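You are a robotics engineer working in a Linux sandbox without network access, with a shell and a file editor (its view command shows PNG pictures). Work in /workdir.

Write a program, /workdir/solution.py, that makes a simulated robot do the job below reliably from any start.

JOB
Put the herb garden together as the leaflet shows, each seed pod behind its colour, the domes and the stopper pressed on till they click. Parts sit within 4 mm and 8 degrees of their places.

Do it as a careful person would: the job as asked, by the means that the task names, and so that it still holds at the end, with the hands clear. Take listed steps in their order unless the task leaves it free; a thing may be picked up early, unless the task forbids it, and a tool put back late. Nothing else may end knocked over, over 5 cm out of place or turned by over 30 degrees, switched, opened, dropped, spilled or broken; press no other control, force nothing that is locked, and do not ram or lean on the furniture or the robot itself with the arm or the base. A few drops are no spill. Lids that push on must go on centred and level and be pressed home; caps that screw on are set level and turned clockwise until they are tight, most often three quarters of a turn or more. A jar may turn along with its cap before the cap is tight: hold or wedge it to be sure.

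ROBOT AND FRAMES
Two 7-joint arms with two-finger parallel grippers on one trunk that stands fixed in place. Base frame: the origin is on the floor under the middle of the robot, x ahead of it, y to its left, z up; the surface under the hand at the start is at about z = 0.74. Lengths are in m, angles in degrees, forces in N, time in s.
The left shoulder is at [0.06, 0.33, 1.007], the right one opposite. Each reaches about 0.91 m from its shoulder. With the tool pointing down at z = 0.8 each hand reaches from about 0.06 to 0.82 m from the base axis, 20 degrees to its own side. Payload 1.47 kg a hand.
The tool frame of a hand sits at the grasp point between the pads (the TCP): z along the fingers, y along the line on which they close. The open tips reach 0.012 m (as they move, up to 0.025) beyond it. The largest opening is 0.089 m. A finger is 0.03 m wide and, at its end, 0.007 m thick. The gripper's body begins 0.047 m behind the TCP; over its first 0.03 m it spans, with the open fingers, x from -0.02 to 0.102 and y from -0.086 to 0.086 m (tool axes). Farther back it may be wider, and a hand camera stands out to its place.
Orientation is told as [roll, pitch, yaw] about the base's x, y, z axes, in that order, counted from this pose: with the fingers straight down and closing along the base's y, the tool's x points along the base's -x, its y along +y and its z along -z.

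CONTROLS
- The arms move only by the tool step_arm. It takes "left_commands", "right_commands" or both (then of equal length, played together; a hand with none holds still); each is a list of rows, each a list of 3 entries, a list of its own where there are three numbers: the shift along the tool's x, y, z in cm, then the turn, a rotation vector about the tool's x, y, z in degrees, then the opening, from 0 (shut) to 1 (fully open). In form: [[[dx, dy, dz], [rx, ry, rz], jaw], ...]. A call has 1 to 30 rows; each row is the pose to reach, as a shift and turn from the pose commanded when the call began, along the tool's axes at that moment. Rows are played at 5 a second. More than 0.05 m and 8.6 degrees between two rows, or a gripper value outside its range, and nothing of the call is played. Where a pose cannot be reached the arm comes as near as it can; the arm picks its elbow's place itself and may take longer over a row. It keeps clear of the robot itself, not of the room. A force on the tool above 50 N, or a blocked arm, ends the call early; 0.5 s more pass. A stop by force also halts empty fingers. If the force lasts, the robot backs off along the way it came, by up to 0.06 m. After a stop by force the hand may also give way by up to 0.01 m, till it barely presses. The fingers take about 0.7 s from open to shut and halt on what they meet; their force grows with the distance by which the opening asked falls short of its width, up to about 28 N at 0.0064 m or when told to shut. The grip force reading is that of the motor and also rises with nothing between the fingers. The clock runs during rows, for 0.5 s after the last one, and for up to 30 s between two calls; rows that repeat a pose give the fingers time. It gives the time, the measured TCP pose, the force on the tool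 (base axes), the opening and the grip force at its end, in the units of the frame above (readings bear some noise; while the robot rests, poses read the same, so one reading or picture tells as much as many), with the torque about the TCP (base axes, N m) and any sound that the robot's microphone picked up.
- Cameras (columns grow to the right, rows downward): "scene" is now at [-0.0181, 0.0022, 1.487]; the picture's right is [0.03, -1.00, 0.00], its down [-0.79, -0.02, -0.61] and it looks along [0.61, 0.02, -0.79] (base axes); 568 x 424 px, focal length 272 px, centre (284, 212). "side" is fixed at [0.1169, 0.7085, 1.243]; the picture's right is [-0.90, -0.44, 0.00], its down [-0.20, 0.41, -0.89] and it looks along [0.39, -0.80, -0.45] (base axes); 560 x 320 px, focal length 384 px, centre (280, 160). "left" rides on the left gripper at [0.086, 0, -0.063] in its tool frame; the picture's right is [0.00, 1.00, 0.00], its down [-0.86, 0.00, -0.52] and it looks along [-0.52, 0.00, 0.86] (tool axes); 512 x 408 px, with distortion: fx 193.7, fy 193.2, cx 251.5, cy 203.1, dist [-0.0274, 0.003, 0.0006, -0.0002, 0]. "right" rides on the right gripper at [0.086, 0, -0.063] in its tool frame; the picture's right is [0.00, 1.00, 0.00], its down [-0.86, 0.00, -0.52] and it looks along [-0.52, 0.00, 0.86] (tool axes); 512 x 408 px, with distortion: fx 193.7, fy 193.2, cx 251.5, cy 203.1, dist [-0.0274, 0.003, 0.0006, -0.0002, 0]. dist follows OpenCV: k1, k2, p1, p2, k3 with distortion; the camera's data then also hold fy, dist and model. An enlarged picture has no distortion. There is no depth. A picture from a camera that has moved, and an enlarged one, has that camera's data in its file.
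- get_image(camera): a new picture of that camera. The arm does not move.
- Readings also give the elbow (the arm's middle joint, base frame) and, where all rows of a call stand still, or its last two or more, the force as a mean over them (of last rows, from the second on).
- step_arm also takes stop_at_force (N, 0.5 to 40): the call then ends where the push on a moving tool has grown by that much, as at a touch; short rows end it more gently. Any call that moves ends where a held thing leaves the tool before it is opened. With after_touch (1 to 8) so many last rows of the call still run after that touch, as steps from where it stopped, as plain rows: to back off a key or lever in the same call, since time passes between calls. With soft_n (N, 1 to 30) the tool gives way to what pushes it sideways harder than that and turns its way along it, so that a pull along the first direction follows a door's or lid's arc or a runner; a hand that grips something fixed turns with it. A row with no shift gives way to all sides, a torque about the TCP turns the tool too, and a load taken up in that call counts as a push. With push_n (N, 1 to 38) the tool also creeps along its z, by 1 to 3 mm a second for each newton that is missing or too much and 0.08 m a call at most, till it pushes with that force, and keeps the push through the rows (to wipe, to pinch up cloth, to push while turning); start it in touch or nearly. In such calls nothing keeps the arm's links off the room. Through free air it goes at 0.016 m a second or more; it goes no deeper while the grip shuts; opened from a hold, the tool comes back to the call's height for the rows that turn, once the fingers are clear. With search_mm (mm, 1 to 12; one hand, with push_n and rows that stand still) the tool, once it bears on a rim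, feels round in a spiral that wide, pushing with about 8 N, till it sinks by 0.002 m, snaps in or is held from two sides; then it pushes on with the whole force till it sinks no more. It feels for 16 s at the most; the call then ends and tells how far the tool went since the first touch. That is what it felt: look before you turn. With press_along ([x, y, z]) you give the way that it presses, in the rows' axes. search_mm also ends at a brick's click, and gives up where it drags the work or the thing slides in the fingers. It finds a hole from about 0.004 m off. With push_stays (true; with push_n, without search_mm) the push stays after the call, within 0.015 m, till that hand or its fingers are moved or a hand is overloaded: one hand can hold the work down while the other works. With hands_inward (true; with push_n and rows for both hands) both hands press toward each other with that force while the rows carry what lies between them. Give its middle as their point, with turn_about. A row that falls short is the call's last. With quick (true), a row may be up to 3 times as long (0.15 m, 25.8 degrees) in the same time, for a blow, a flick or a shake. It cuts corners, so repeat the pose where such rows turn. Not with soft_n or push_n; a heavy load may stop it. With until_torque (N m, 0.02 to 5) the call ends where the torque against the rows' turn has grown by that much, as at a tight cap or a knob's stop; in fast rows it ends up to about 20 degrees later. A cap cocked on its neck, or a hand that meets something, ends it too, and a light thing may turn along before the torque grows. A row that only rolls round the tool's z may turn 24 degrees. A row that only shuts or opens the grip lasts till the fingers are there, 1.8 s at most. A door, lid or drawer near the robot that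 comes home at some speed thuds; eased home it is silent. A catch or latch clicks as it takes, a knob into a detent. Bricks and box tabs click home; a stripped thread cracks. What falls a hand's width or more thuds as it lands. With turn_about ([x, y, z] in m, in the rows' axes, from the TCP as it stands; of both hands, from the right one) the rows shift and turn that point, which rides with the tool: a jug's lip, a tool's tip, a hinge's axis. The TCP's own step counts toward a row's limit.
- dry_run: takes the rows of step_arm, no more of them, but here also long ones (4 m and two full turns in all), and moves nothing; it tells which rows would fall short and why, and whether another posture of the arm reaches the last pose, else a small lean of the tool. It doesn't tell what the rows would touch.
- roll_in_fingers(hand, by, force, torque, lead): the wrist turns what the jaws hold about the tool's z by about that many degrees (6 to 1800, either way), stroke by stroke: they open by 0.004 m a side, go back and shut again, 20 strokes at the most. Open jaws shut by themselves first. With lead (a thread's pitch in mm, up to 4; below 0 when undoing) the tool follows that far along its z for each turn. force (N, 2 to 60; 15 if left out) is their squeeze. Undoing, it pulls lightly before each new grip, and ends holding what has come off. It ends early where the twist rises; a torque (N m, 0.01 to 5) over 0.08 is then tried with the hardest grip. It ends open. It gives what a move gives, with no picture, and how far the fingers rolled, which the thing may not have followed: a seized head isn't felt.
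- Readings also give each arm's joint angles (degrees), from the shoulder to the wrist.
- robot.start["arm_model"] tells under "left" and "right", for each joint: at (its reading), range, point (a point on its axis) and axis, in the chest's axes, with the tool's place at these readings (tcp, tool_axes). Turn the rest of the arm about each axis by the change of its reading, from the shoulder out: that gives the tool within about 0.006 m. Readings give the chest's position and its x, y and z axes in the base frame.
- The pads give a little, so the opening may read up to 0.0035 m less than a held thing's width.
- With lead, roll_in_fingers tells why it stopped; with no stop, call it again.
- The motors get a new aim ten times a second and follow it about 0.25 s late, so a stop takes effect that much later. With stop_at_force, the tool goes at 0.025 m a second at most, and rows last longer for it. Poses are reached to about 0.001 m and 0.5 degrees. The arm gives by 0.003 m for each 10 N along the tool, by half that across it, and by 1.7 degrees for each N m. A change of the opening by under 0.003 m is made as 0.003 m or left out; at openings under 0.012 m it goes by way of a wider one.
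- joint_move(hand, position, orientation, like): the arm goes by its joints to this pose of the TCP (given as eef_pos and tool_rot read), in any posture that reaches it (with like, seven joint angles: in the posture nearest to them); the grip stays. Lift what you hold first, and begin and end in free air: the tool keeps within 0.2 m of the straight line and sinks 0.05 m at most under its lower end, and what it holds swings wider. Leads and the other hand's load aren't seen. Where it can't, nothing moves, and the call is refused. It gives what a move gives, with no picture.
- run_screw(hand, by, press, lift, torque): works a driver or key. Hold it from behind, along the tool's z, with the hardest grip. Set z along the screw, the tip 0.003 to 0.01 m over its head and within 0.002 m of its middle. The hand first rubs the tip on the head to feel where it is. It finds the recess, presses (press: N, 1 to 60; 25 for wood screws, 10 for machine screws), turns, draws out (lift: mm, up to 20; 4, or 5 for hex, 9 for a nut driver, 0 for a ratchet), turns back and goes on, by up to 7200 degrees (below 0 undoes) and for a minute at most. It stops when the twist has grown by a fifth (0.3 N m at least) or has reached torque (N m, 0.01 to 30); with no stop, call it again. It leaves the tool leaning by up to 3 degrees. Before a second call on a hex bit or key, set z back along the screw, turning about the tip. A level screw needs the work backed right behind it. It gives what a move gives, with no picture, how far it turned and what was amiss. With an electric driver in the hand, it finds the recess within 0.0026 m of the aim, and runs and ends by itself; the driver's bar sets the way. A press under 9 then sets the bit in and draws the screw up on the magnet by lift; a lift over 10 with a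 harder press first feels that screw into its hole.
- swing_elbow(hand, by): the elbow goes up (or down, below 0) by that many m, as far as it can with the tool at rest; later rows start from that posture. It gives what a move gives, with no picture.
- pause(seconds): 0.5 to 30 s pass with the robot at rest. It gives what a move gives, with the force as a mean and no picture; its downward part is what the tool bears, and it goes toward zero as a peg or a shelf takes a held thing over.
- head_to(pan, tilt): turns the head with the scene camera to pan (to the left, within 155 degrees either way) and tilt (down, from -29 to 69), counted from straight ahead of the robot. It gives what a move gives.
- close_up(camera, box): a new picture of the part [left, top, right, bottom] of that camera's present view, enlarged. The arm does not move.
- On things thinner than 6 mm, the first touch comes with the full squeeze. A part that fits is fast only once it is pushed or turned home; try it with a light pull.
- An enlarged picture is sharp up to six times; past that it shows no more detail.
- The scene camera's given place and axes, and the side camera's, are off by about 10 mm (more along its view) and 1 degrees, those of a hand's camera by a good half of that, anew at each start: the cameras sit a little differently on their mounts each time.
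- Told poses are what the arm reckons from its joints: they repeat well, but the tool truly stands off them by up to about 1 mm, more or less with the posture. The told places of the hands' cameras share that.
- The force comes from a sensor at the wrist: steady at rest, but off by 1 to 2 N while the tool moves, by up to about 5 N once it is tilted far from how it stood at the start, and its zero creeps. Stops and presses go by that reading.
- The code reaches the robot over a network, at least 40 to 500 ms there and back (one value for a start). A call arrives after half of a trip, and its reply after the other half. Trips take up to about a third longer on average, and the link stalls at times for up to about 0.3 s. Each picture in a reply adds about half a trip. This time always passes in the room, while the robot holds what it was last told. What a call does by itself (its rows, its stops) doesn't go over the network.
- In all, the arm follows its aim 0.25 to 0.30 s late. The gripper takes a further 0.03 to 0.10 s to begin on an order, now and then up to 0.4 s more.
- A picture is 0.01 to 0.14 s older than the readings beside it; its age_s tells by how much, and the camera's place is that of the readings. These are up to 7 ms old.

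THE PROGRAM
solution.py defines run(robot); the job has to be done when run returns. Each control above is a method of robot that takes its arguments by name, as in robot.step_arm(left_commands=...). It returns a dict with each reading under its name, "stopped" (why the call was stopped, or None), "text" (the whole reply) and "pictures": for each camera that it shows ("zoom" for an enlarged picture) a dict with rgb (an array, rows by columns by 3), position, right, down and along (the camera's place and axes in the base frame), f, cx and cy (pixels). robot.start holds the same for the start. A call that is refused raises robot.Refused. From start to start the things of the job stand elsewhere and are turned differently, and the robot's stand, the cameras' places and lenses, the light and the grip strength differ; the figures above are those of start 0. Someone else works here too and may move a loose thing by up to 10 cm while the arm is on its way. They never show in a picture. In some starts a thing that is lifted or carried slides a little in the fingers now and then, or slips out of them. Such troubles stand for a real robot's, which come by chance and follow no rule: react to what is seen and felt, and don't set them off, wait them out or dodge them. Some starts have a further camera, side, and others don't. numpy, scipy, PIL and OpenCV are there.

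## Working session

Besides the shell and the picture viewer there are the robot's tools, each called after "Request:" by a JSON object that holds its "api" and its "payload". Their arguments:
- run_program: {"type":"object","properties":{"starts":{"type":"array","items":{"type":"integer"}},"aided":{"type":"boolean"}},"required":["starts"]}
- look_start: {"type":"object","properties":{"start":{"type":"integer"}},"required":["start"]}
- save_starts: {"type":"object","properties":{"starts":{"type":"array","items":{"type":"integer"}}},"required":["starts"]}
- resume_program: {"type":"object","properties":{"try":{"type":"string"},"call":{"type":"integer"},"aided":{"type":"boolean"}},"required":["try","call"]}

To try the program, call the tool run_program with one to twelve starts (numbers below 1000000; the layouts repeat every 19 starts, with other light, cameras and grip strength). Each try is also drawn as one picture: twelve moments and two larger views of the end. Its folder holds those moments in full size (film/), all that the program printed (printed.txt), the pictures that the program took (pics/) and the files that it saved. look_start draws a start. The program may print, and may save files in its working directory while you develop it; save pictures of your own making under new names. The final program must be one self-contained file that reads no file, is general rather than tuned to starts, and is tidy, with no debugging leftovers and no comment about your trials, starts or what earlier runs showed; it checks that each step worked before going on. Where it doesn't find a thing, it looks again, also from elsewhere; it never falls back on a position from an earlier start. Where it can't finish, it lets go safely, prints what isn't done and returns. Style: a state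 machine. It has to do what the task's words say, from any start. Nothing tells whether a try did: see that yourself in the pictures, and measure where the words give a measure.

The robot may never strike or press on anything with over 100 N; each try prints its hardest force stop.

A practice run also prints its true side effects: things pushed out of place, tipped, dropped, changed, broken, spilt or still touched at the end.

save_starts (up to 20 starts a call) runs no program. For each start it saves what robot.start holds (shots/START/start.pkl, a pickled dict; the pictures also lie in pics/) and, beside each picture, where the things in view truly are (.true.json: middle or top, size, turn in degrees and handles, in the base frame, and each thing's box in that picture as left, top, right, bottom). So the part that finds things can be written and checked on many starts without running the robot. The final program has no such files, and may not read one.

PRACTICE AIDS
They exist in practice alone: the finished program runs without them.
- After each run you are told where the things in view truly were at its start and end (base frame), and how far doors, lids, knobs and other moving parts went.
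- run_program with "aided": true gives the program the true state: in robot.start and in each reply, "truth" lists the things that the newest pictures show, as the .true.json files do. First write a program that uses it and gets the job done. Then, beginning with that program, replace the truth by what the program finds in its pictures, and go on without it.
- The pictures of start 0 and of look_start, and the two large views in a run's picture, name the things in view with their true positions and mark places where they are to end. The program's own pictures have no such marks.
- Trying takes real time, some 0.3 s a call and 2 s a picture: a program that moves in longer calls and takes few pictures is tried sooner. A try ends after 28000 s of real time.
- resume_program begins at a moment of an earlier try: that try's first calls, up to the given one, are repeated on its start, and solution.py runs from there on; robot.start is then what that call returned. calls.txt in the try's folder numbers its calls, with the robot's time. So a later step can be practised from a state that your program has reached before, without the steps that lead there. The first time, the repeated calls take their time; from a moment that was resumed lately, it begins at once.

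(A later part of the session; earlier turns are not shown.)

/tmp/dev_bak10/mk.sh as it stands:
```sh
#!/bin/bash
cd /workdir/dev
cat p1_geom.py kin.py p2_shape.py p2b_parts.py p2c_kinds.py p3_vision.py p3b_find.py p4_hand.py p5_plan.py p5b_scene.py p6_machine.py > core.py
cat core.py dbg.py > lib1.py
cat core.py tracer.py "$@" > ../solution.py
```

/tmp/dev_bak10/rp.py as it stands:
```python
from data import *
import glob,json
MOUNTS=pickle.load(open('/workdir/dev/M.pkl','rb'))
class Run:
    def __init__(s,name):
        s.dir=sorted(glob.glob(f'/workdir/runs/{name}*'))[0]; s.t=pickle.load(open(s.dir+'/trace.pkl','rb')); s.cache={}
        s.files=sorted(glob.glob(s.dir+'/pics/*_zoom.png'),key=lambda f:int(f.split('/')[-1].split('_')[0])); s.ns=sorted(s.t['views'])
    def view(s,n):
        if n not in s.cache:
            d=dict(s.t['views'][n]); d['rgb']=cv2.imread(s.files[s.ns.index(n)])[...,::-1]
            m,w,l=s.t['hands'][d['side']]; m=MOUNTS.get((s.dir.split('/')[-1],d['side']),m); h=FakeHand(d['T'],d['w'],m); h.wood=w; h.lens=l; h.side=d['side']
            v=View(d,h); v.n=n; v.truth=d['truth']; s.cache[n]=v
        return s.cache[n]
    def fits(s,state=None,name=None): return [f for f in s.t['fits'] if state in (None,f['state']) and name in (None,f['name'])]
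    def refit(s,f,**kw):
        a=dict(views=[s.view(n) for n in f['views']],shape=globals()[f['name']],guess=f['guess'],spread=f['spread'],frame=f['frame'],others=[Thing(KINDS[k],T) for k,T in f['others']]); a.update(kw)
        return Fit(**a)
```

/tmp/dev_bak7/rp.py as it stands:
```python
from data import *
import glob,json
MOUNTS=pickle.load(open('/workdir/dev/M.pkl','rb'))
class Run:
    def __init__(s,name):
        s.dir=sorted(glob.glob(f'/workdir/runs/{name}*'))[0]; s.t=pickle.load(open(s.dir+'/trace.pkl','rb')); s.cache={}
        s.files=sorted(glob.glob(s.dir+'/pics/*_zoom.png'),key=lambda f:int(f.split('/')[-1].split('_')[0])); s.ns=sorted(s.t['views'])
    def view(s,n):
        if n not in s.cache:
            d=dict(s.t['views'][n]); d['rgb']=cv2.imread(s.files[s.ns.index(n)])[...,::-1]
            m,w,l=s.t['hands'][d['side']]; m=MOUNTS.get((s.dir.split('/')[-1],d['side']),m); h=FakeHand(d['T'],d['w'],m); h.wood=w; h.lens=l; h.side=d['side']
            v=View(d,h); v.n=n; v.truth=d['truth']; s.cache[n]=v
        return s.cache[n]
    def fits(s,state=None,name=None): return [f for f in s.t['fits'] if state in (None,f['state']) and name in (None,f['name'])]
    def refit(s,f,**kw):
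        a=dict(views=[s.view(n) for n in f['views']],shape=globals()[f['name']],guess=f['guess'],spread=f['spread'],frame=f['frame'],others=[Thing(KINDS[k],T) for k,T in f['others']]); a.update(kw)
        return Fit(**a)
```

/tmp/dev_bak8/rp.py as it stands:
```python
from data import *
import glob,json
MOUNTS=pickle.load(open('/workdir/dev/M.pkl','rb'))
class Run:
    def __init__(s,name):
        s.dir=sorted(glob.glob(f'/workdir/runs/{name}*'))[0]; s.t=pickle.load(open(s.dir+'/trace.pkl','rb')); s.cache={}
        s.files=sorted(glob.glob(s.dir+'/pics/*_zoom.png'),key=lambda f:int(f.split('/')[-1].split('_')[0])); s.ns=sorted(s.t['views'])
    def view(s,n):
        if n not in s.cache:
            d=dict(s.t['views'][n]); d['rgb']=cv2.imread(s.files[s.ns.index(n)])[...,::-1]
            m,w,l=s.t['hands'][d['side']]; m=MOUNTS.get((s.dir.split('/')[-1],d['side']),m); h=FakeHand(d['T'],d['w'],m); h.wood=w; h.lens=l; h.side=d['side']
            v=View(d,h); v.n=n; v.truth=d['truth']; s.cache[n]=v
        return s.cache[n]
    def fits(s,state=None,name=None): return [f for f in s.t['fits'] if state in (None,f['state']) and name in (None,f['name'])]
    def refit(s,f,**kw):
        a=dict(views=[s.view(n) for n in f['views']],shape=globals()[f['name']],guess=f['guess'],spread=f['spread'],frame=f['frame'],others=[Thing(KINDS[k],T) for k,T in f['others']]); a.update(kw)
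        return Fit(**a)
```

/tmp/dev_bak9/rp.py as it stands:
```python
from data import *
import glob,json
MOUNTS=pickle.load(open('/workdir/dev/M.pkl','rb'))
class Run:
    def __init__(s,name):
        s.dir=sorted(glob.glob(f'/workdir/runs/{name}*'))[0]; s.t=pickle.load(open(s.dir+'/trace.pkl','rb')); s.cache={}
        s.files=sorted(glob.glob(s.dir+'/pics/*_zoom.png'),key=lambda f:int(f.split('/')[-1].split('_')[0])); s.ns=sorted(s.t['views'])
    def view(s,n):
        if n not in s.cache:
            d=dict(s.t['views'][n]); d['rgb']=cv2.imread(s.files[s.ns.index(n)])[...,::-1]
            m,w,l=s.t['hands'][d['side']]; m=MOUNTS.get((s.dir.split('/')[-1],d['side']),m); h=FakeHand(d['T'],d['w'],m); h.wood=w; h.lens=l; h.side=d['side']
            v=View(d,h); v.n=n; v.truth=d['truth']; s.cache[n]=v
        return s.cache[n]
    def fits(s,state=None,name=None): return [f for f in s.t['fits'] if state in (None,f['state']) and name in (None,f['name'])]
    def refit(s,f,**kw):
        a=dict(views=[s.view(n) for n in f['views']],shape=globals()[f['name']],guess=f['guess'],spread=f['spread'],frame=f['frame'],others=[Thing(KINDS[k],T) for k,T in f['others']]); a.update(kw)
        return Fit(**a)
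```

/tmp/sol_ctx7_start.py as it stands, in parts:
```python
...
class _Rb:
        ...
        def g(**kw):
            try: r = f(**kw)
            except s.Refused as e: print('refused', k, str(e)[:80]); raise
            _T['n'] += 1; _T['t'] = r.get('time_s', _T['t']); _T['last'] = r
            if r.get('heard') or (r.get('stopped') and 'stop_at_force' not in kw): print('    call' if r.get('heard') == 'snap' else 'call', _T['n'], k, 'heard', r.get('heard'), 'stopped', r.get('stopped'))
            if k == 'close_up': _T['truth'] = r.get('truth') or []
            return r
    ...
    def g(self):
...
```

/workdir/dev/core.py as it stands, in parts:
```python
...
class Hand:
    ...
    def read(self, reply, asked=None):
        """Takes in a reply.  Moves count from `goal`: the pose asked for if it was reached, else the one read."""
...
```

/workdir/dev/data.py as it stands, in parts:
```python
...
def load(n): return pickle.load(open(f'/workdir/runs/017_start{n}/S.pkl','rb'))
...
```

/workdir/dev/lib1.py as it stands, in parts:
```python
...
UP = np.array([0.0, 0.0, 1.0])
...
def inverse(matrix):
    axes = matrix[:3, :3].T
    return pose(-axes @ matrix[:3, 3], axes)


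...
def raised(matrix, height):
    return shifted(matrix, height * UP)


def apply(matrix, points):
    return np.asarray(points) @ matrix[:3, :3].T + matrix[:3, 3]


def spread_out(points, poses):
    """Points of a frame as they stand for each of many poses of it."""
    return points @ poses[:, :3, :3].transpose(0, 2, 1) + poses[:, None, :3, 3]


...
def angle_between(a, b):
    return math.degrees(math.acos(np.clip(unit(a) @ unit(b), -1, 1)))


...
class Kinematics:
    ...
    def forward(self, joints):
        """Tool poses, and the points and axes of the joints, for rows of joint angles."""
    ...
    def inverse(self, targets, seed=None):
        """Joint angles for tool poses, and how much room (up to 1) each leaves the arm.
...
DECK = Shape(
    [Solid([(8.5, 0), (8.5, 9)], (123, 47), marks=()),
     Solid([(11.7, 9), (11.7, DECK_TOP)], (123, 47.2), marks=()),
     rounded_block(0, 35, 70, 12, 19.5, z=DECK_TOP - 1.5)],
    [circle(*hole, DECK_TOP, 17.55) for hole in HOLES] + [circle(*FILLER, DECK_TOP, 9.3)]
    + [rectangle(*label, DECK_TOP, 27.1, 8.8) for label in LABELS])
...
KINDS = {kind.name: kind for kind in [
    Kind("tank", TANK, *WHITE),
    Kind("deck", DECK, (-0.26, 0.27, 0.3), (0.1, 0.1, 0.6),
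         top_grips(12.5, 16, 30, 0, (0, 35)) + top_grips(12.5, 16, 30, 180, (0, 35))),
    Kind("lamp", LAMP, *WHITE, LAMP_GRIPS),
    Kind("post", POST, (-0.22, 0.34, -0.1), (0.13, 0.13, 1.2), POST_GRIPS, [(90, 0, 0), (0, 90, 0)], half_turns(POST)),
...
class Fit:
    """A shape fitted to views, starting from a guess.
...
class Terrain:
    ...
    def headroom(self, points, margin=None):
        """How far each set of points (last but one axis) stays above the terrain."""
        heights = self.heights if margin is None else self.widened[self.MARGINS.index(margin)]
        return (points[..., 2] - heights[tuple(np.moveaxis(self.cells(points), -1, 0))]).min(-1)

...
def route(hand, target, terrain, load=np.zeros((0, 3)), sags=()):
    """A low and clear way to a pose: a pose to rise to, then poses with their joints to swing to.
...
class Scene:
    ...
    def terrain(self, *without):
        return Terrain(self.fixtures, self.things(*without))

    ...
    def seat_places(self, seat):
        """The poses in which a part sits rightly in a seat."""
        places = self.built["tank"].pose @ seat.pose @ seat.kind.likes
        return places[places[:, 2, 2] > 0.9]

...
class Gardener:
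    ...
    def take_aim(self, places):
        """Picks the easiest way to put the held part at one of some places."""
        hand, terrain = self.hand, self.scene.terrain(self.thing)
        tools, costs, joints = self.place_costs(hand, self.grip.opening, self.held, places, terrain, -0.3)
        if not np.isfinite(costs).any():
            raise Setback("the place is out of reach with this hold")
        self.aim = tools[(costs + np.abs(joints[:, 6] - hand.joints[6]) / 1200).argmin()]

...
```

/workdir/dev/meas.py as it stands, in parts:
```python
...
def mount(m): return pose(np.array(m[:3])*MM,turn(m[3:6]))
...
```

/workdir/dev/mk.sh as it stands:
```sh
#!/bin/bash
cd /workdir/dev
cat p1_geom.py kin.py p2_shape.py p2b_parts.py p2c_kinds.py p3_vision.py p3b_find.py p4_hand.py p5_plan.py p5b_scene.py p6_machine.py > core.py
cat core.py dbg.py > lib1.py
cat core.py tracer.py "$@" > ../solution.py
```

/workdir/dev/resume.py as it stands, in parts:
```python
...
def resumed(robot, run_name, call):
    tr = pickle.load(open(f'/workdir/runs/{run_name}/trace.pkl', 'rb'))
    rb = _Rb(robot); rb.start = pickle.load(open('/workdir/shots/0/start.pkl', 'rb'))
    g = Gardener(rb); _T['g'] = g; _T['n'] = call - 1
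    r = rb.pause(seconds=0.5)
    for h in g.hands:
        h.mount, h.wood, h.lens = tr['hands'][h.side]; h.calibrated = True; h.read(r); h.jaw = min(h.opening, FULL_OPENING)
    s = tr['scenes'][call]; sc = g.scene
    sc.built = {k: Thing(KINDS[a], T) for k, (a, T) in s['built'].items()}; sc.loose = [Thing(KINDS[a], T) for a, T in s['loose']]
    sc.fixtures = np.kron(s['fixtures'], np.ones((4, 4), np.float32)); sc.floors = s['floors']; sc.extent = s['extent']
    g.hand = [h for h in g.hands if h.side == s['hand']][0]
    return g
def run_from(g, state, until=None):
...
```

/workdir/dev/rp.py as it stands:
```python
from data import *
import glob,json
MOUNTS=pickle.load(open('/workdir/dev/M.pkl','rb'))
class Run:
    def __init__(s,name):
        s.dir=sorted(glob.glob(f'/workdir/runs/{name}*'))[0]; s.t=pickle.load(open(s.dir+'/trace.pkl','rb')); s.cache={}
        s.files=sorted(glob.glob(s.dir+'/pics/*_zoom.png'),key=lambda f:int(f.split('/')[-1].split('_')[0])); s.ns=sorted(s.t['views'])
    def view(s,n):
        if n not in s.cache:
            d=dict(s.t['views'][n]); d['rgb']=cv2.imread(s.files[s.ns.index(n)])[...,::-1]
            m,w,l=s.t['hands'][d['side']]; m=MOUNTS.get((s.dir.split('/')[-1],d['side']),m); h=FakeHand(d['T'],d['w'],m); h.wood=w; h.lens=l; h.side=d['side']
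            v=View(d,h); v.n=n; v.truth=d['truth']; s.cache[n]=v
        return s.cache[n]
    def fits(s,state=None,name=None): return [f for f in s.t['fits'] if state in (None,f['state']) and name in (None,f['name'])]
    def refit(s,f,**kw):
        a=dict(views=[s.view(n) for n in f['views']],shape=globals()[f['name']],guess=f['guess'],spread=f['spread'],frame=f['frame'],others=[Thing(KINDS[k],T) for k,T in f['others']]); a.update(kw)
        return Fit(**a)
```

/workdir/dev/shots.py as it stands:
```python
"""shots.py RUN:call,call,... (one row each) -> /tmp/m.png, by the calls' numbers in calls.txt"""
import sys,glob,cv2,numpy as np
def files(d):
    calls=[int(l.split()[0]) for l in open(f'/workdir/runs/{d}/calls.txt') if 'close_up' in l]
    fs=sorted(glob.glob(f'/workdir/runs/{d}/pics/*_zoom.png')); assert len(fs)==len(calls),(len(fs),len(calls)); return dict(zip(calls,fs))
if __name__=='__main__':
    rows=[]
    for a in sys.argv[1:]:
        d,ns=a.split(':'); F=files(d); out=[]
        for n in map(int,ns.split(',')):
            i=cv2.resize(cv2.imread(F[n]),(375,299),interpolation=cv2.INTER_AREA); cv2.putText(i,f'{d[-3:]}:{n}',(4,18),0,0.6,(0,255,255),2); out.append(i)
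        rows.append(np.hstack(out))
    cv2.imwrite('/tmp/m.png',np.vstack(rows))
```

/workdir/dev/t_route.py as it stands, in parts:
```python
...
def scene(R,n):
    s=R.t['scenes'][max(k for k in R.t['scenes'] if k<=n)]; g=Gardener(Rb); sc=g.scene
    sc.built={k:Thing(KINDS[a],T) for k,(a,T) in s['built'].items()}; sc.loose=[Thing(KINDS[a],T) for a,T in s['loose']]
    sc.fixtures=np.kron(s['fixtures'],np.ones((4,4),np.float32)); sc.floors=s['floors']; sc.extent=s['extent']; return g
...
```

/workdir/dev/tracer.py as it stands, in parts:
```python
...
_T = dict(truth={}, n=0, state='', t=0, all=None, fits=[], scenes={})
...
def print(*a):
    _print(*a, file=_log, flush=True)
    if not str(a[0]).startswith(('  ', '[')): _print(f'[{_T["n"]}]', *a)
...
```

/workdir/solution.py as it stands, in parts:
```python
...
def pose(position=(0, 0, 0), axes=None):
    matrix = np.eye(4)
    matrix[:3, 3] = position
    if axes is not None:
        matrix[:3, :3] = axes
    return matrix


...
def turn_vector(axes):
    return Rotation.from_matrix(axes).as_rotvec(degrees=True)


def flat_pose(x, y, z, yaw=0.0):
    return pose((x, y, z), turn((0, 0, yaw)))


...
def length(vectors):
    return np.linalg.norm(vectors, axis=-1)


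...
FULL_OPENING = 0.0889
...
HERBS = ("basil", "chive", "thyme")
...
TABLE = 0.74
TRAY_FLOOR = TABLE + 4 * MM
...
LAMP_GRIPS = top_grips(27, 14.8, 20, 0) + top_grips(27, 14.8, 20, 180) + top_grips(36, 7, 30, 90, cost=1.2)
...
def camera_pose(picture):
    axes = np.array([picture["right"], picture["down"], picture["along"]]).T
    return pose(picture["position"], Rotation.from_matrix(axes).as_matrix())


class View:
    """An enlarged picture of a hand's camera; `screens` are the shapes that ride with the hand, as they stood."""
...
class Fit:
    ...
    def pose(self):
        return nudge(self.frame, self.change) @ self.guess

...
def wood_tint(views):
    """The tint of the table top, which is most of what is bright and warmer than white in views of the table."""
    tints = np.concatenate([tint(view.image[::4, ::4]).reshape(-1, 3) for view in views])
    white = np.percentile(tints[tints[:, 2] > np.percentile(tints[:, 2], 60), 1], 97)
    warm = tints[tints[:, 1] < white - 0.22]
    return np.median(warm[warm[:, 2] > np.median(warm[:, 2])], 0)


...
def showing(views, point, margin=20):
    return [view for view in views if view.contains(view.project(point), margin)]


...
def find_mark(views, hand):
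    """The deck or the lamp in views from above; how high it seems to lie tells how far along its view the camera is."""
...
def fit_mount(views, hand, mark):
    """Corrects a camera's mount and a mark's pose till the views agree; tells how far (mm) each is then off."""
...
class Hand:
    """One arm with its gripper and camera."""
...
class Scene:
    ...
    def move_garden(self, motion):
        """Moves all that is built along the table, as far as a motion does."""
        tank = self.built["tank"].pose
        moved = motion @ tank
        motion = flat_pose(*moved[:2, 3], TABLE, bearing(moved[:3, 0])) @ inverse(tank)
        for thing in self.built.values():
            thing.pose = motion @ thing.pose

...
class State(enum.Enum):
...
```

```bash
cd /workdir/dev; cat > e52.py <<'E'
from t_route import *
from multiprocessing import Pool
import os,re
def one(d):
    R=Run(d); fs=R.fits('grasp','LAMP')
    if not fs: return None
    f=[x for x in fs if x['n']==fs[0]['n']][0]; n=f['n']; g=scene(R,n); V=R.t['views'][n]
    if 'post' not in g.scene.built: return None
    h=g.hand=[x for x in g.hands if x.side==V['side']][0]; T=V['T']
    g.thing=[t for t in g.scene.loose if t.kind.name=='lamp'][0]; g.held=inverse(T)@f['pose']; g.seat=g.scene.seats[-1]
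    g.grip=min(KINDS['lamp'].grips,key=lambda k:np.abs(inverse(k.tool)-g.held)[:3,:3].sum())
    h.pose=raised(T,0.02); h.joints=h.arm.inverse([h.pose])[0][0]; h.opening=g.grip.width
    try: g.take_aim(g.scene.seat_places(g.seat))
    except Setback as e: return f'{d} {e}'
    ter=g.scene.terrain(g.thing); load=apply(g.held,KINDS['lamp'].box); s=f'L{int(d.split("start")[1])%19:2d} {d:13s} w{g.grip.width*1000:.0f}'
    for sags in (0*KINDS['lamp'].sags,KINDS['lamp'].sags):
        t=time.time()
        try: start,stops=route(h,raised(g.aim,0.062),ter,load,sags)
        except Setback as e: s+=' | none'; continue
        js=[h.arm.inverse([start],h.joints)[0][0]]+[j for _,j in stops]
        P=spread_out(load,h.arm.forward(np.concatenate([np.linspace(a,b,50) for a,b in zip(js,js[1:])]))[0])
        s+=f' | z {[round(float(p[2,3]),2) for p in [start]+[p for p,_ in stops]]} room {1000*ter.headroom(P,16).min():.0f}/{1000*ter.headroom(P-KINDS["lamp"].sags[:,None]*UP,16).min():.0f} {time.time()-t:.1f}s'
    return s
ds=sorted(os.path.basename(os.path.dirname(f)) for f in glob.glob('/workdir/runs/0[34]*/trace.pkl') if os.path.basename(os.path.dirname(f))[:3] in ('036','037','039','040','041','044'))
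with Pool(2) as p: print('\n'.join(sorted(r for r in p.map(one,ds) if r)))
E
python3 e52.py
```

```text
L 0 036_start57   w27 | z [1.0, 1.04] room 31/-23 0.1s | z [1.08, 1.08] room 76/36 0.2s
L 0 040_start114  w27 | z [1.0, 1.04] room 30/-24 0.1s | z [1.08, 1.08] room 76/35 0.2s
L 1 036_start39   w27 | z [0.98, 1.04] room 29/16 0.1s | z [1.06, 1.06] room 53/41 0.2s
L 1 040_start115  w27 | z [0.98, 1.04] room 29/16 0.1s | z [1.06, 1.06] room 53/41 0.2s
L 2 037_start59   w27 | z [1.01, 1.03] room 31/-24 0.1s | z [1.09, 1.09] room 96/45 0.2s
L 2 041_start116  w27 | z [1.01, 1.03] room 32/-23 0.1s | z [1.09, 1.09] room 96/46 0.2s
L 3 037_start60   w27 | z [1.02, 1.04] room 29/-20 0.2s | z [1.08, 1.08] room 76/29 0.2s
L 3 041_start117  w27 | z [1.01, 1.03] room 29/-20 0.1s | z [1.07, 1.07] room 76/29 0.2s
L 4 041_start118  w27 | z [0.98, 1.04] room 29/11 0.1s | z [1.06, 1.06] room 53/33 0.2s
L 5 037_start62   w36 | z [0.99, 1.03] room 29/-11 0.1s | z [1.07, 1.07] room 76/40 0.2s
L 5 039_start100  w36 | z [0.99, 1.03] room 29/-12 0.1s | z [1.07, 1.07] room 76/39 0.2s
L 5 041_start119  w36 | z [0.99, 1.03] room 29/-11 0.1s | z [1.07, 1.07] room 76/40 0.2s
L 5 044_start138  w27 | z [1.0, 1.04] room 29/-11 0.1s | z [1.08, 1.08] room 74/38 0.2s
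L 6 037_start63   w27 | z [1.0, 1.04] room 31/4 0.1s | z [1.06, 1.06] room 56/35 0.2s
L 6 039_start101  w27 | z [1.02, 1.04] room 33/-8 0.1s | z [1.08, 1.08] room 76/38 0.2s
L 6 041_start120  w27 | z [1.02, 1.04] room 33/-8 0.1s | z [1.08, 1.08] room 76/38 0.2s
L 6 044_start139  w27 | z [1.0, 1.04] room 28/-12 0.1s | z [1.08, 1.08] room 76/38 0.2s
L 7 037_start64   w27 | z [1.02, 1.04] room 30/-16 0.2s | z [1.08, 1.08] room 76/32 0.2s
L 7 039_start102  w27 | z [1.02, 1.04] room 30/-14 0.1s | z [1.08, 1.08] room 76/34 0.2s
L 7 041_start121  w27 | z [1.02, 1.04] room 31/-16 0.1s | z [1.08, 1.08] room 76/32 0.2s
L 8 036_start46   w27 | z [1.02, 1.04] room 30/-19 0.2s | z [1.1, 1.1] room 96/47 0.2s
L 8 039_start103  w27 | z [1.01, 1.03] room 30/-19 0.1s | z [1.09, 1.09] room 96/47 0.2s
L 8 041_start122  w27 | z [1.02, 1.04] room 30/-19 0.1s | z [1.1, 1.1] room 96/47 0.2s
L 9 037_start66   w36 | z [1.03, 1.03] room 32/-7 0.2s | z [1.07, 1.07] room 72/31 0.2s
L 9 039_start104  w36 | z [1.03, 1.03] room 32/-9 0.2s | z [1.07, 1.07] room 71/31 0.2s
L 9 044_start142  w27 | z [1.0, 1.04] room 29/-10 0.1s | z [1.04, 1.08] room 69/30 0.2s
L10 036_start67   w36 | z [0.97, 1.03] room 30/13 0.1s | z [1.05, 1.05] room 56/39 0.2s
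L10 039_start105  w36 | z [0.97, 1.03] room 30/13 0.1s | z [1.05, 1.05] room 56/39 0.2s
L10 044_start143  w27 | z [0.96, 1.04] room 28/11 0.1s | z [1.06, 1.06] room 55/39 0.2s
L11 036_start49   w27 | z [1.04, 1.04] room 36/-22 0.2s | z [1.1, 1.1] room 96/38 0.2s
L11 039_start106  w27 | z [1.04, 1.04] room 36/-22 0.2s | z [1.1, 1.1] room 96/38 0.2s
L12 039_start107  w27 | z [0.96, 1.04] room 29/11 0.1s | z [1.06, 1.06] room 56/41 0.2s
L13 036_start51   w36 | z [0.97, 1.03] room 31/19 0.1s | z [1.05, 1.05] room 56/43 0.2s
L13 040_start108  w36 | z [0.97, 1.03] room 31/19 0.1s | z [1.05, 1.05] room 56/43 0.2s
L13 044_start146  w27 | z [0.98, 1.04] room 30/17 0.1s | z [1.06, 1.06] room 56/43 0.2s
L13 044_start165  w27 | z [0.98, 1.04] room 30/17 0.1s | z [1.06, 1.06] room 56/43 0.2s
L14 036_start52   w27 | z [1.02, 1.04] room 33/-11 0.1s | z [1.08, 1.08] room 76/37 0.2s
L14 040_start109  w27 | z [1.02, 1.04] room 34/-11 0.2s | z [1.08, 1.08] room 76/37 0.2s
L14 044_start147  w27 | z [1.02, 1.04] room 33/-11 0.1s | z [1.08, 1.08] room 76/37 0.2s
L15 036_start53   w27 | z [0.98, 1.04] room 30/17 0.1s | z [1.06, 1.06] room 55/43 0.2s
L15 041_start110  w27 | z [0.98, 1.04] room 29/17 0.1s | z [1.06, 1.06] room 55/43 0.2s
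L16 040_start111  w27 | z [1.02, 1.04] room 33/-12 0.1s | z [1.08, 1.08] room 76/35 0.2s
L17 037_start55   w27 | z [1.0, 1.04] room 30/13 0.1s | z [1.06, 1.06] room 53/37 0.2s
L17 040_start112  w27 | z [0.9, 0.96, 1.04] room 32/19 0.1s | z [1.06, 1.06] room 53/37 0.2s
L18 040_start113  w27 | z [0.98, 1.04] room 29/-11 0.1s | z [1.06, 1.06] room 56/36 0.2s
```

```bash
cd /workdir/dev; cat > e53.py <<'E'
from rp import *
from shots import files
F=files('049_start159'); start=pickle.load(open('/workdir/shots/0/start.pkl','rb'))
class Rb: pass
Rb.start=start
h=Hand(Rb,'right'); vs=[]
for n in (29,32,35,38,41,44,47):
    p=json.load(open(F[n].replace('.png','.json'))); p['rgb']=cv2.imread(F[n])[...,::-1]
    h.pose=camera_pose(p)@inverse(h.lens); h.opening=FULL_OPENING; vs.append(View(p,h))
h.wood=wood_tint(vs[:2]); mark=find_mark(vs[:2],h); print(mark.kind.name,mark.middle,fit_mount(showing(vs,mark.middle,40),h,mark),h.mount[:3,3]*1000,turn_vector(h.mount[:3,:3]))
R=Run('041_start121'); print(sorted(R.t['scenes'])[-3:])
pickle.dump((h.mount,h.wood),open('/workdir/dev/m159.pkl','wb'))
E
python3 e53.py; cat > x_lamp.py <<'E'

def run(robot):
    tr = pickle.load(open('/workdir/runs/041_start121/trace.pkl', 'rb'))
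    g = resumed(robot, '041_start121', sorted(tr['scenes'])[-2]); _T['n'] = 434
    h = g.hand = g.hands[1]; h.mount, h.wood = pickle.load(open('/workdir/dev/m159.pkl', 'rb'))
    sc = g.scene; sc.herbs = HERBS
    tank = flat_pose(0.598, 0.016, TABLE, 177.3) @ flat_pose(0, -0.0143, 0)
    sc.move_garden(tank @ inverse(sc.built['tank'].pose))
    g.seat, g.thing = sc.seats[-1], sc.loose[0]
    g.thing.origin = flat_pose(0.593, -0.298, TRAY_FLOOR, 180) @ flat_pose(0, 0.0455, 0)
    g.grip = min(LAMP_GRIPS, key=lambda k: length(turn_vector(h.pose[:3, :3].T @ (g.thing.origin @ k.tool)[:3, :3])))
    g.held = inverse(g.grip.tool); h.held_width = 0.027; h.jaw = 0
    print('grip', g.grip.width, (h.pose @ g.held)[:3, 3], sc.built['post'].middle)
    run_from(g, State.CARRY)
E
./mk.sh resume.py x_lamp.py
```

```text
lamp [ 0.59 -0.3   0.76] [1.89 2.46 0.18 0.39 0.12 0.14 0.17] [-0.12  2.08  2.97] [-0.12 -0.5   0.3 ]
[386, 418, 442]
```

Request:
{"api": "resume_program", "payload": {"try": "049_start159", "call": 433}}

```text
start 159: the program ran to its end; ended at 681 s after 19 calls; force stops 0; side effects: none; picture: runs/051_start159/film.png
truly, at the start (base frame, m): herb garden tank middle [0.593, 0.018, 0.775], turned 178.0 degrees; filter cartridge middle [0.686, 0.397, 0.77], turned -96.0 degrees; grow deck middle [0.562, 0.276, 0.76], turned -6.0 degrees; net basket middle [0.461, 0.42, 0.766], turned -96.0 degrees; basil seed pod middle [0.441, -0.308, 0.772], turned -90.0 degrees; net basket middle [0.536, 0.412, 0.766], turned -96.0 degrees; chive seed pod middle [0.441, -0.183, 0.772], turned -90.0 degrees; net basket middle [0.612, 0.404, 0.766], turned -96.0 degrees; thyme seed pod middle [0.441, -0.245, 0.772], turned -90.0 degrees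; lamp post middle [0.564, -0.389, 0.752], turned -90.0 degrees; grow lamp middle [0.593, -0.298, 0.761], turned -180.0 degrees; sprouting dome middle [0.685, -0.178, 0.761], turned -90.0 degrees; sprouting dome middle [0.608, -0.179, 0.761], turned -90.0 degrees; sprouting dome middle [0.518, -0.179, 0.761], turned -90.0 degrees; filler stopper middle [0.512, -0.335, 0.755], turned -90.0 degrees; brown parts tray middle [0.563, -0.277, 0.747], turned -90.0 degrees
truly, at the end (base frame, m): herb garden tank middle [0.598, 0.016, 0.775], turned 177.0 degrees; grow deck middle [0.599, 0.03, 0.818], turned 178.0 degrees; net basket middle [0.599, 0.039, 0.804], turned -159.0 degrees; basil seed pod middle [0.673, 0.036, 0.814], turned -77.0 degrees; net basket middle [0.525, 0.043, 0.804], turned -131.0 degrees; chive seed pod middle [0.598, 0.039, 0.814], turned -61.0 degrees; net basket middle [0.673, 0.036, 0.804], turned -130.0 degrees; thyme seed pod middle [0.524, 0.043, 0.814], turned -68.0 degrees; lamp post middle [0.596, -0.043, 0.865], turned 177.0 degrees; grow lamp middle [0.598, 0.004, 0.948], turned 177.0 degrees; sprouting dome middle [0.599, 0.039, 0.834], turned -62.0 degrees; sprouting dome middle [0.525, 0.043, 0.834], turned -64.0 degrees; sprouting dome middle [0.673, 0.036, 0.834], turned -63.0 degrees; filler stopper middle [0.485, 0.003, 0.817], turned -122.0 degrees; brown parts tray middle [0.567, 0.331, 0.747], turned -96.0 degrees
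[434] grip 0.027 [ 0.59 -0.34  0.98] [ 0.6  -0.04  0.86]
[450] The herb garden is put together.
```

```bash
cd /workdir; cp /tmp/final_3948f6f.py solution.py; d=$(ls -t runs | head -1); echo $d; cut -c1-130 runs/$d/log.txt | head -80
```

```text
051_start159
grip 0.027 [ 0.59 -0.34  0.98] [ 0.6  -0.04  0.86]
    call 437 place heading -3 lean 0 [28. 28.  0. 68.  0. 84. 31.]
    438 align    LAMP    q0.25 n174 d[ 0.42 -1.46 -6.56  0.    0.05 -0.23]
    438 align    LAMP    q0.26 n189 d[ 0.22 -0.25 -7.59 -0.25  2.04 -0.23]
    438 align    LAMP    q0.87 n180 d[  0.77  -2.69  -6.54 -17.82  -6.81  -0.9 ]
    438 align    POST    q0.75 n69 d[-0.67 -2.44 -0.06 -0.13  0.39 -0.02]
    441 align    LAMP    q0.88 n177 d[-0.31 -0.01 -0.24  0.22  0.05  0.08]
    441 align    LAMP    q0.89 n175 d[-0.3   0.01 -0.31  0.24  0.25  0.11]
    441 align    LAMP    q0.89 n175 d[-0.3  -0.01 -0.29  0.28  0.16  0.1 ]
    441 align    POST    q0.83 n185 d[-1.56 -2.56 -0.25 -0.1   0.26  0.15]
    443 align    LAMP    q0.88 n175 d[-0.06 -0.14 -0.1   0.05  0.03  0.03]
    443 align    LAMP    q0.88 n176 d[-0.05 -0.12 -0.15  0.03  0.2   0.05]
    443 align    LAMP    q0.88 n176 d[-0.04 -0.13 -0.14  0.03  0.2   0.06]
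    443 align    POST    q0.82 n296 d[-1.58 -2.62 -0.49 -0.08  0.33  0.21]
    445 align    LAMP    q0.88 n174 d[-0.01  0.02 -0.01  0.03  0.01  0.02]
    445 align    LAMP    q0.88 n173 d[ 0.01  0.02 -0.03  0.02  0.09  0.04]
    445 align    LAMP    q0.88 n174 d[ 0.    0.02 -0.02  0.03  0.05  0.04]
    445 align    POST    q0.83 n411 d[-1.71 -2.61 -0.66 -0.09  0.27  0.24]
    447 insert   lower True -> 6.6 F[1.1 0.  0.3]
    450 check    LAMP    q0.81 n193 d[-0.46  1.63 -0.28 -1.99  0.39 -0.52]
    450 check    LAMP    q0.81 n193 d[-0.47  1.68 -0.29 -2.04  0.39 -0.53]
[450 676s cpu2] choose
[450 676s cpu2] finish
The herb garden is put together.
```

```bash
cd /workdir/dev; grep close_up ../runs/049_start154/calls.txt | awk '$1>58 && $1<110{printf "%s ",$1}'; echo;  sed -n 105,118p ../runs/049_start159/calls.txt | tr '\n' ';'; python3 - <<'E'
from shots import files
import subprocess
F=[k for k in files('049_start154') if k>58][:6]; print(F)
subprocess.run(['python3','shots.py','049_start159:108,110,117,144','049_start154:'+','.join(map(str,[F[0],F[1],F[2],F[4]]))])
E
```

```text
60 63 71 74 79 82 87 90 97 100 102 104 
105 190.8 s close_up;106 192.2 s step_arm;107 193.6 s step_arm;108 193.7 s close_up;109 195.4 s step_arm;110 195.5 s close_up;111 196.9 s step_arm;112 198.6 s step_arm;113 201.4 s step_arm;114 203.6 s step_arm;115 204.8 s step_arm;116 206.4 s step_arm;117 206.5 s close_up;118 211.7 s joint_move;[60, 63, 71, 74, 79, 82]
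```

View /tmp/m.png

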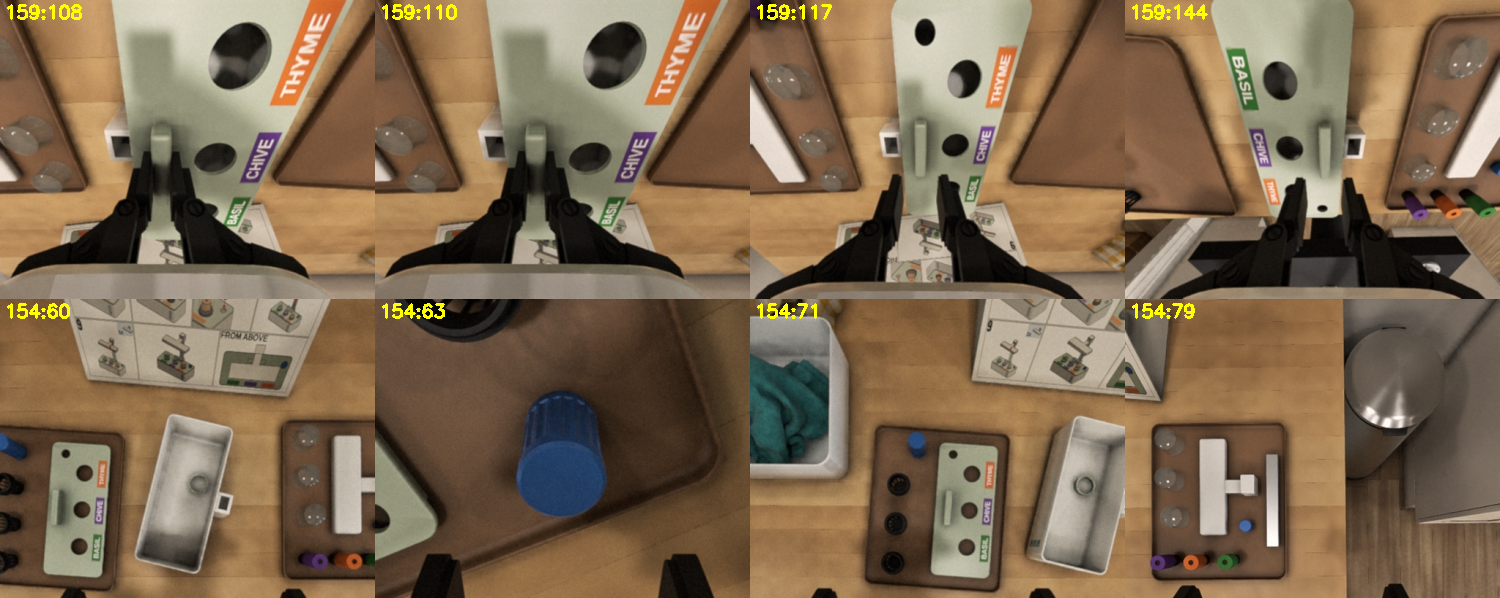

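```bash
cd /workdir/dev; cat > e54.py <<'E'
from rp import *
from shots import files
F=files('049_start159'); start=pickle.load(open('/workdir/shots/0/start.pkl','rb'))
class Rb: pass
Rb.start=start
h=Hand(Rb,'left')
def V(n,w=FULL_OPENING):
    p=json.load(open(F[n].replace('.png','.json'))); p['rgb']=cv2.imread(F[n])[...,::-1]
    h.pose=camera_pose(p)@inverse(h.lens); h.opening=w; return View(p,h)
vs=[V(n) for n in (5,8,12,15,18,21,24)]
h.wood=wood_tint(vs[:2]); mark=find_mark(vs[:2],h); print(mark.kind.name,fit_mount(showing(vs,mark.middle,40),h,mark))
deck=flat_pose(0.597,0.030,TABLE+0.0618,177.5); ims=[]
for n in (117,120,123,144):
    v=V(n,0.0285)
    for sp in ((1.5,1.5,1,1.5,1.5,1),(4,4,5,7,7,3)):
        f=Fit([v],DECK,deck,sp,pose(deck[:3,3])); print(n,'q%.2f'%f.quality,f.change,'tilt %.2f'%angle_between(f.pose[:3,2],UP))
E
python3 e54.py;  for f in ../runs/04[0147]_start*/log.txt ../runs/03[679]*/log.txt; do grep -E "check +DECK" $f | head -1; done | sed 's/.*d\[//;s/\]//' | awk '{printf "%.2f ",sqrt($4*$4+$5*$5)}'
```

```text
deck [0.28 0.19 0.06 0.2  0.25 0.09 0.13]
117 q0.72 [-2.53  0.01  0.31 -0.89  0.62  0.72] tilt 1.09
117 q0.72 [-2.62 -0.02  0.45 -1.02  0.61  0.71] tilt 1.19
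120 q0.74 [-3.15 -0.2   0.14 -0.06 -0.01  0.45] tilt 0.06
120 q0.75 [-3.25 -0.2   0.15 -0.04 -0.02  0.46] tilt 0.04
123 q0.71 [-3.28 -0.33  0.12 -0.24 -0.14  0.51] tilt 0.28
123 q0.71 [-3.28 -0.41  0.08 -0.08 -0.12  0.55] tilt 0.14
144 q0.76 [-3.36 -1.12  0.33 -0.04  0.04  0.38] tilt 0.06
144 q0.76 [-3.43 -1.13  0.35 -0.06  0.03  0.38] tilt 0.07
0.28 0.21 2.94 0.23 0.04 0.01 0.06 0.03 0.10 0.46 0.31 0.03 0.12 0.16 0.23 0.23 0.13 0.24 0.17 0.17 0.12 0.23 0.54 0.53 0.22 0.30 0.13 0.22 0.04 0.09 0.26 0.25 0.06 0.51 0.43 0.10 0.15 0.10 0.09 0.10 0.06 0.26 0.19 0.11 0.09 0.30 0.16 0.24 
```

```bash
cd /workdir/dev; ./mk.sh; cp core.py ../solution.py; md5sum ../solution.py; sed -n 1,45p core.py; awk 'length>120' core.py; grep -n -i -E "start [0-9]|trial|earlier run|debug|open\(|pickle|truth" core.py; python3 - <<'E'
import ast,re
src=open('/workdir/solution.py').read(); t=ast.parse(src)
names=[n.name for n in ast.walk(t) if isinstance(n,(ast.FunctionDef,ast.ClassDef))]+[x.id for n in t.body if isinstance(n,ast.Assign) for tg in n.targets for x in ast.walk(tg) if isinstance(x,ast.Name)]+[a.asname or a.name for n in t.body if isinstance(n,(ast.Import,ast.ImportFrom)) for a in n.names]
print('used once:',[n for n in names if len(re.findall(r'\b'+n+r'\b',src))<2])
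E
diff /tmp/final_3948f6f.py core.py
```

```text
f0edf2f869031e2bb80095b5d7bb2ecf  ../solution.py
"""Puts the herb garden together as its leaflet shows.

The hand cameras are first calibrated on a part of the kit.  All parts are found by their colours and
measured by fitting their outlines to enlarged pictures.  For each step of the leaflet (filter, deck,
baskets, seed pods behind their labels, domes, stopper, post, lamp) a hand takes the part, lines it up
with its place in the same pictures, lowers it by touch, presses it home and checks how it sits.
`Gardener` is the state machine; a step that goes wrong raises `Setback` and is taken up again.
"""

import contextlib
import enum
import functools
import itertools
import math

import cv2
import numpy as np
from scipy import ndimage, optimize, spatial
from scipy.spatial.transform import Rotation

# ----------------------------------------------------------------------------------------------
# Geometry.  Poses are 4 x 4 matrices; lengths are in metres and angles in degrees.
# ----------------------------------------------------------------------------------------------

MM = 0.001
UP = np.array([0.0, 0.0, 1.0])


def pose(position=(0, 0, 0), axes=None):
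    matrix = np.eye(4)
    matrix[:3, 3] = position
    if axes is not None:
        matrix[:3, :3] = axes
    return matrix


def turn(vector):
    """Rotation matrix of a rotation vector in degrees."""
    return Rotation.from_rotvec(np.asarray(vector, float), degrees=True).as_matrix()


def turn_vector(axes):
    return Rotation.from_matrix(axes).as_rotvec(degrees=True)


708:            trials = self.change + 0.01 * np.vstack([np.zeros(6), np.diag(self.spread)])
709:            gaps = np.hstack([((self.pixels(view, points, trials) - found) * normals).sum(-1) / span
807:            trials = np.vstack([best, best + shrink * step * random.normal(size=(200, 4))])
808:            trial_scores = patch_score(views, layers, rest, trials)
809:            best = trials[trial_scores.argmax()]
810:        found.append((trial_scores.max(), flat_pose(*best) @ rest.pose))
886:                trials = (poses[:, None] @ nudge(pose(shape.middle), changes)).reshape(-1, 4, 4)
887:                scores = (self.fill(trials) - 0.7 * self.fill(trials, beside=True)).reshape(len(poses), -1)
888:                poses = trials[len(changes) * np.arange(len(poses)) + scores.argmax(1)]
used once: ['calibrate', 'survey', 'choose', 'approach', 'grasp', 'carry', 'feel', 'align', 'release', 'check', 'recover', 'finish']
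429a430
>         self.sags = 0.4 * length(self.box[:, :2]) * (shape is LAMP)     # held by its socket, its head may sink
1188,1189c1189,1193
< def route(hand, target, terrain, load):
<     """A low and clear way to a pose: a pose to rise to, then poses with their joints to swing to."""
---
> def route(hand, target, terrain, load=np.zeros((0, 3)), sags=()):
>     """A low and clear way to a pose: a pose to rise to, then poses with their joints to swing to.
> 
>     `load` holds points on what the hand carries; where it can, the way leaves them room to sink by `sags`.
>     """
1190a1195
>     sunk = np.pad(sags, (len(points) - len(load), 0))[:, None] * UP
1197c1202
<     best, most = None, 2 * MM
---
>     best, most = None, -np.inf
1202,1203c1207,1209
<             headroom = terrain.headroom(spread_out(points, hand.arm.forward(path)[0]), 16).min()
<             if headroom > most + 2 * MM:
---
>             swept = spread_out(points, hand.arm.forward(path)[0])
>             headroom = terrain.headroom(swept - sunk, 16).min()
>             if headroom > most + 2 * MM and terrain.headroom(swept, 16).min() > 4 * MM:
1374c1380
<         hand = self.hand
---
>         hand, thing = self.hand, self.thing
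1376c1382,1383
<             start, stops = route(hand, target, self.scene.terrain(self.thing), apply(self.held, self.thing.kind.box))
---
>             load = apply(self.held, thing.kind.box)
>             start, stops = route(hand, target, self.scene.terrain(thing), load, thing.kind.sags)
1378c1385
<             start, stops = route(hand, target, self.scene.terrain(), np.zeros((0, 3)))
---
>             start, stops = route(hand, target, self.scene.terrain())
```

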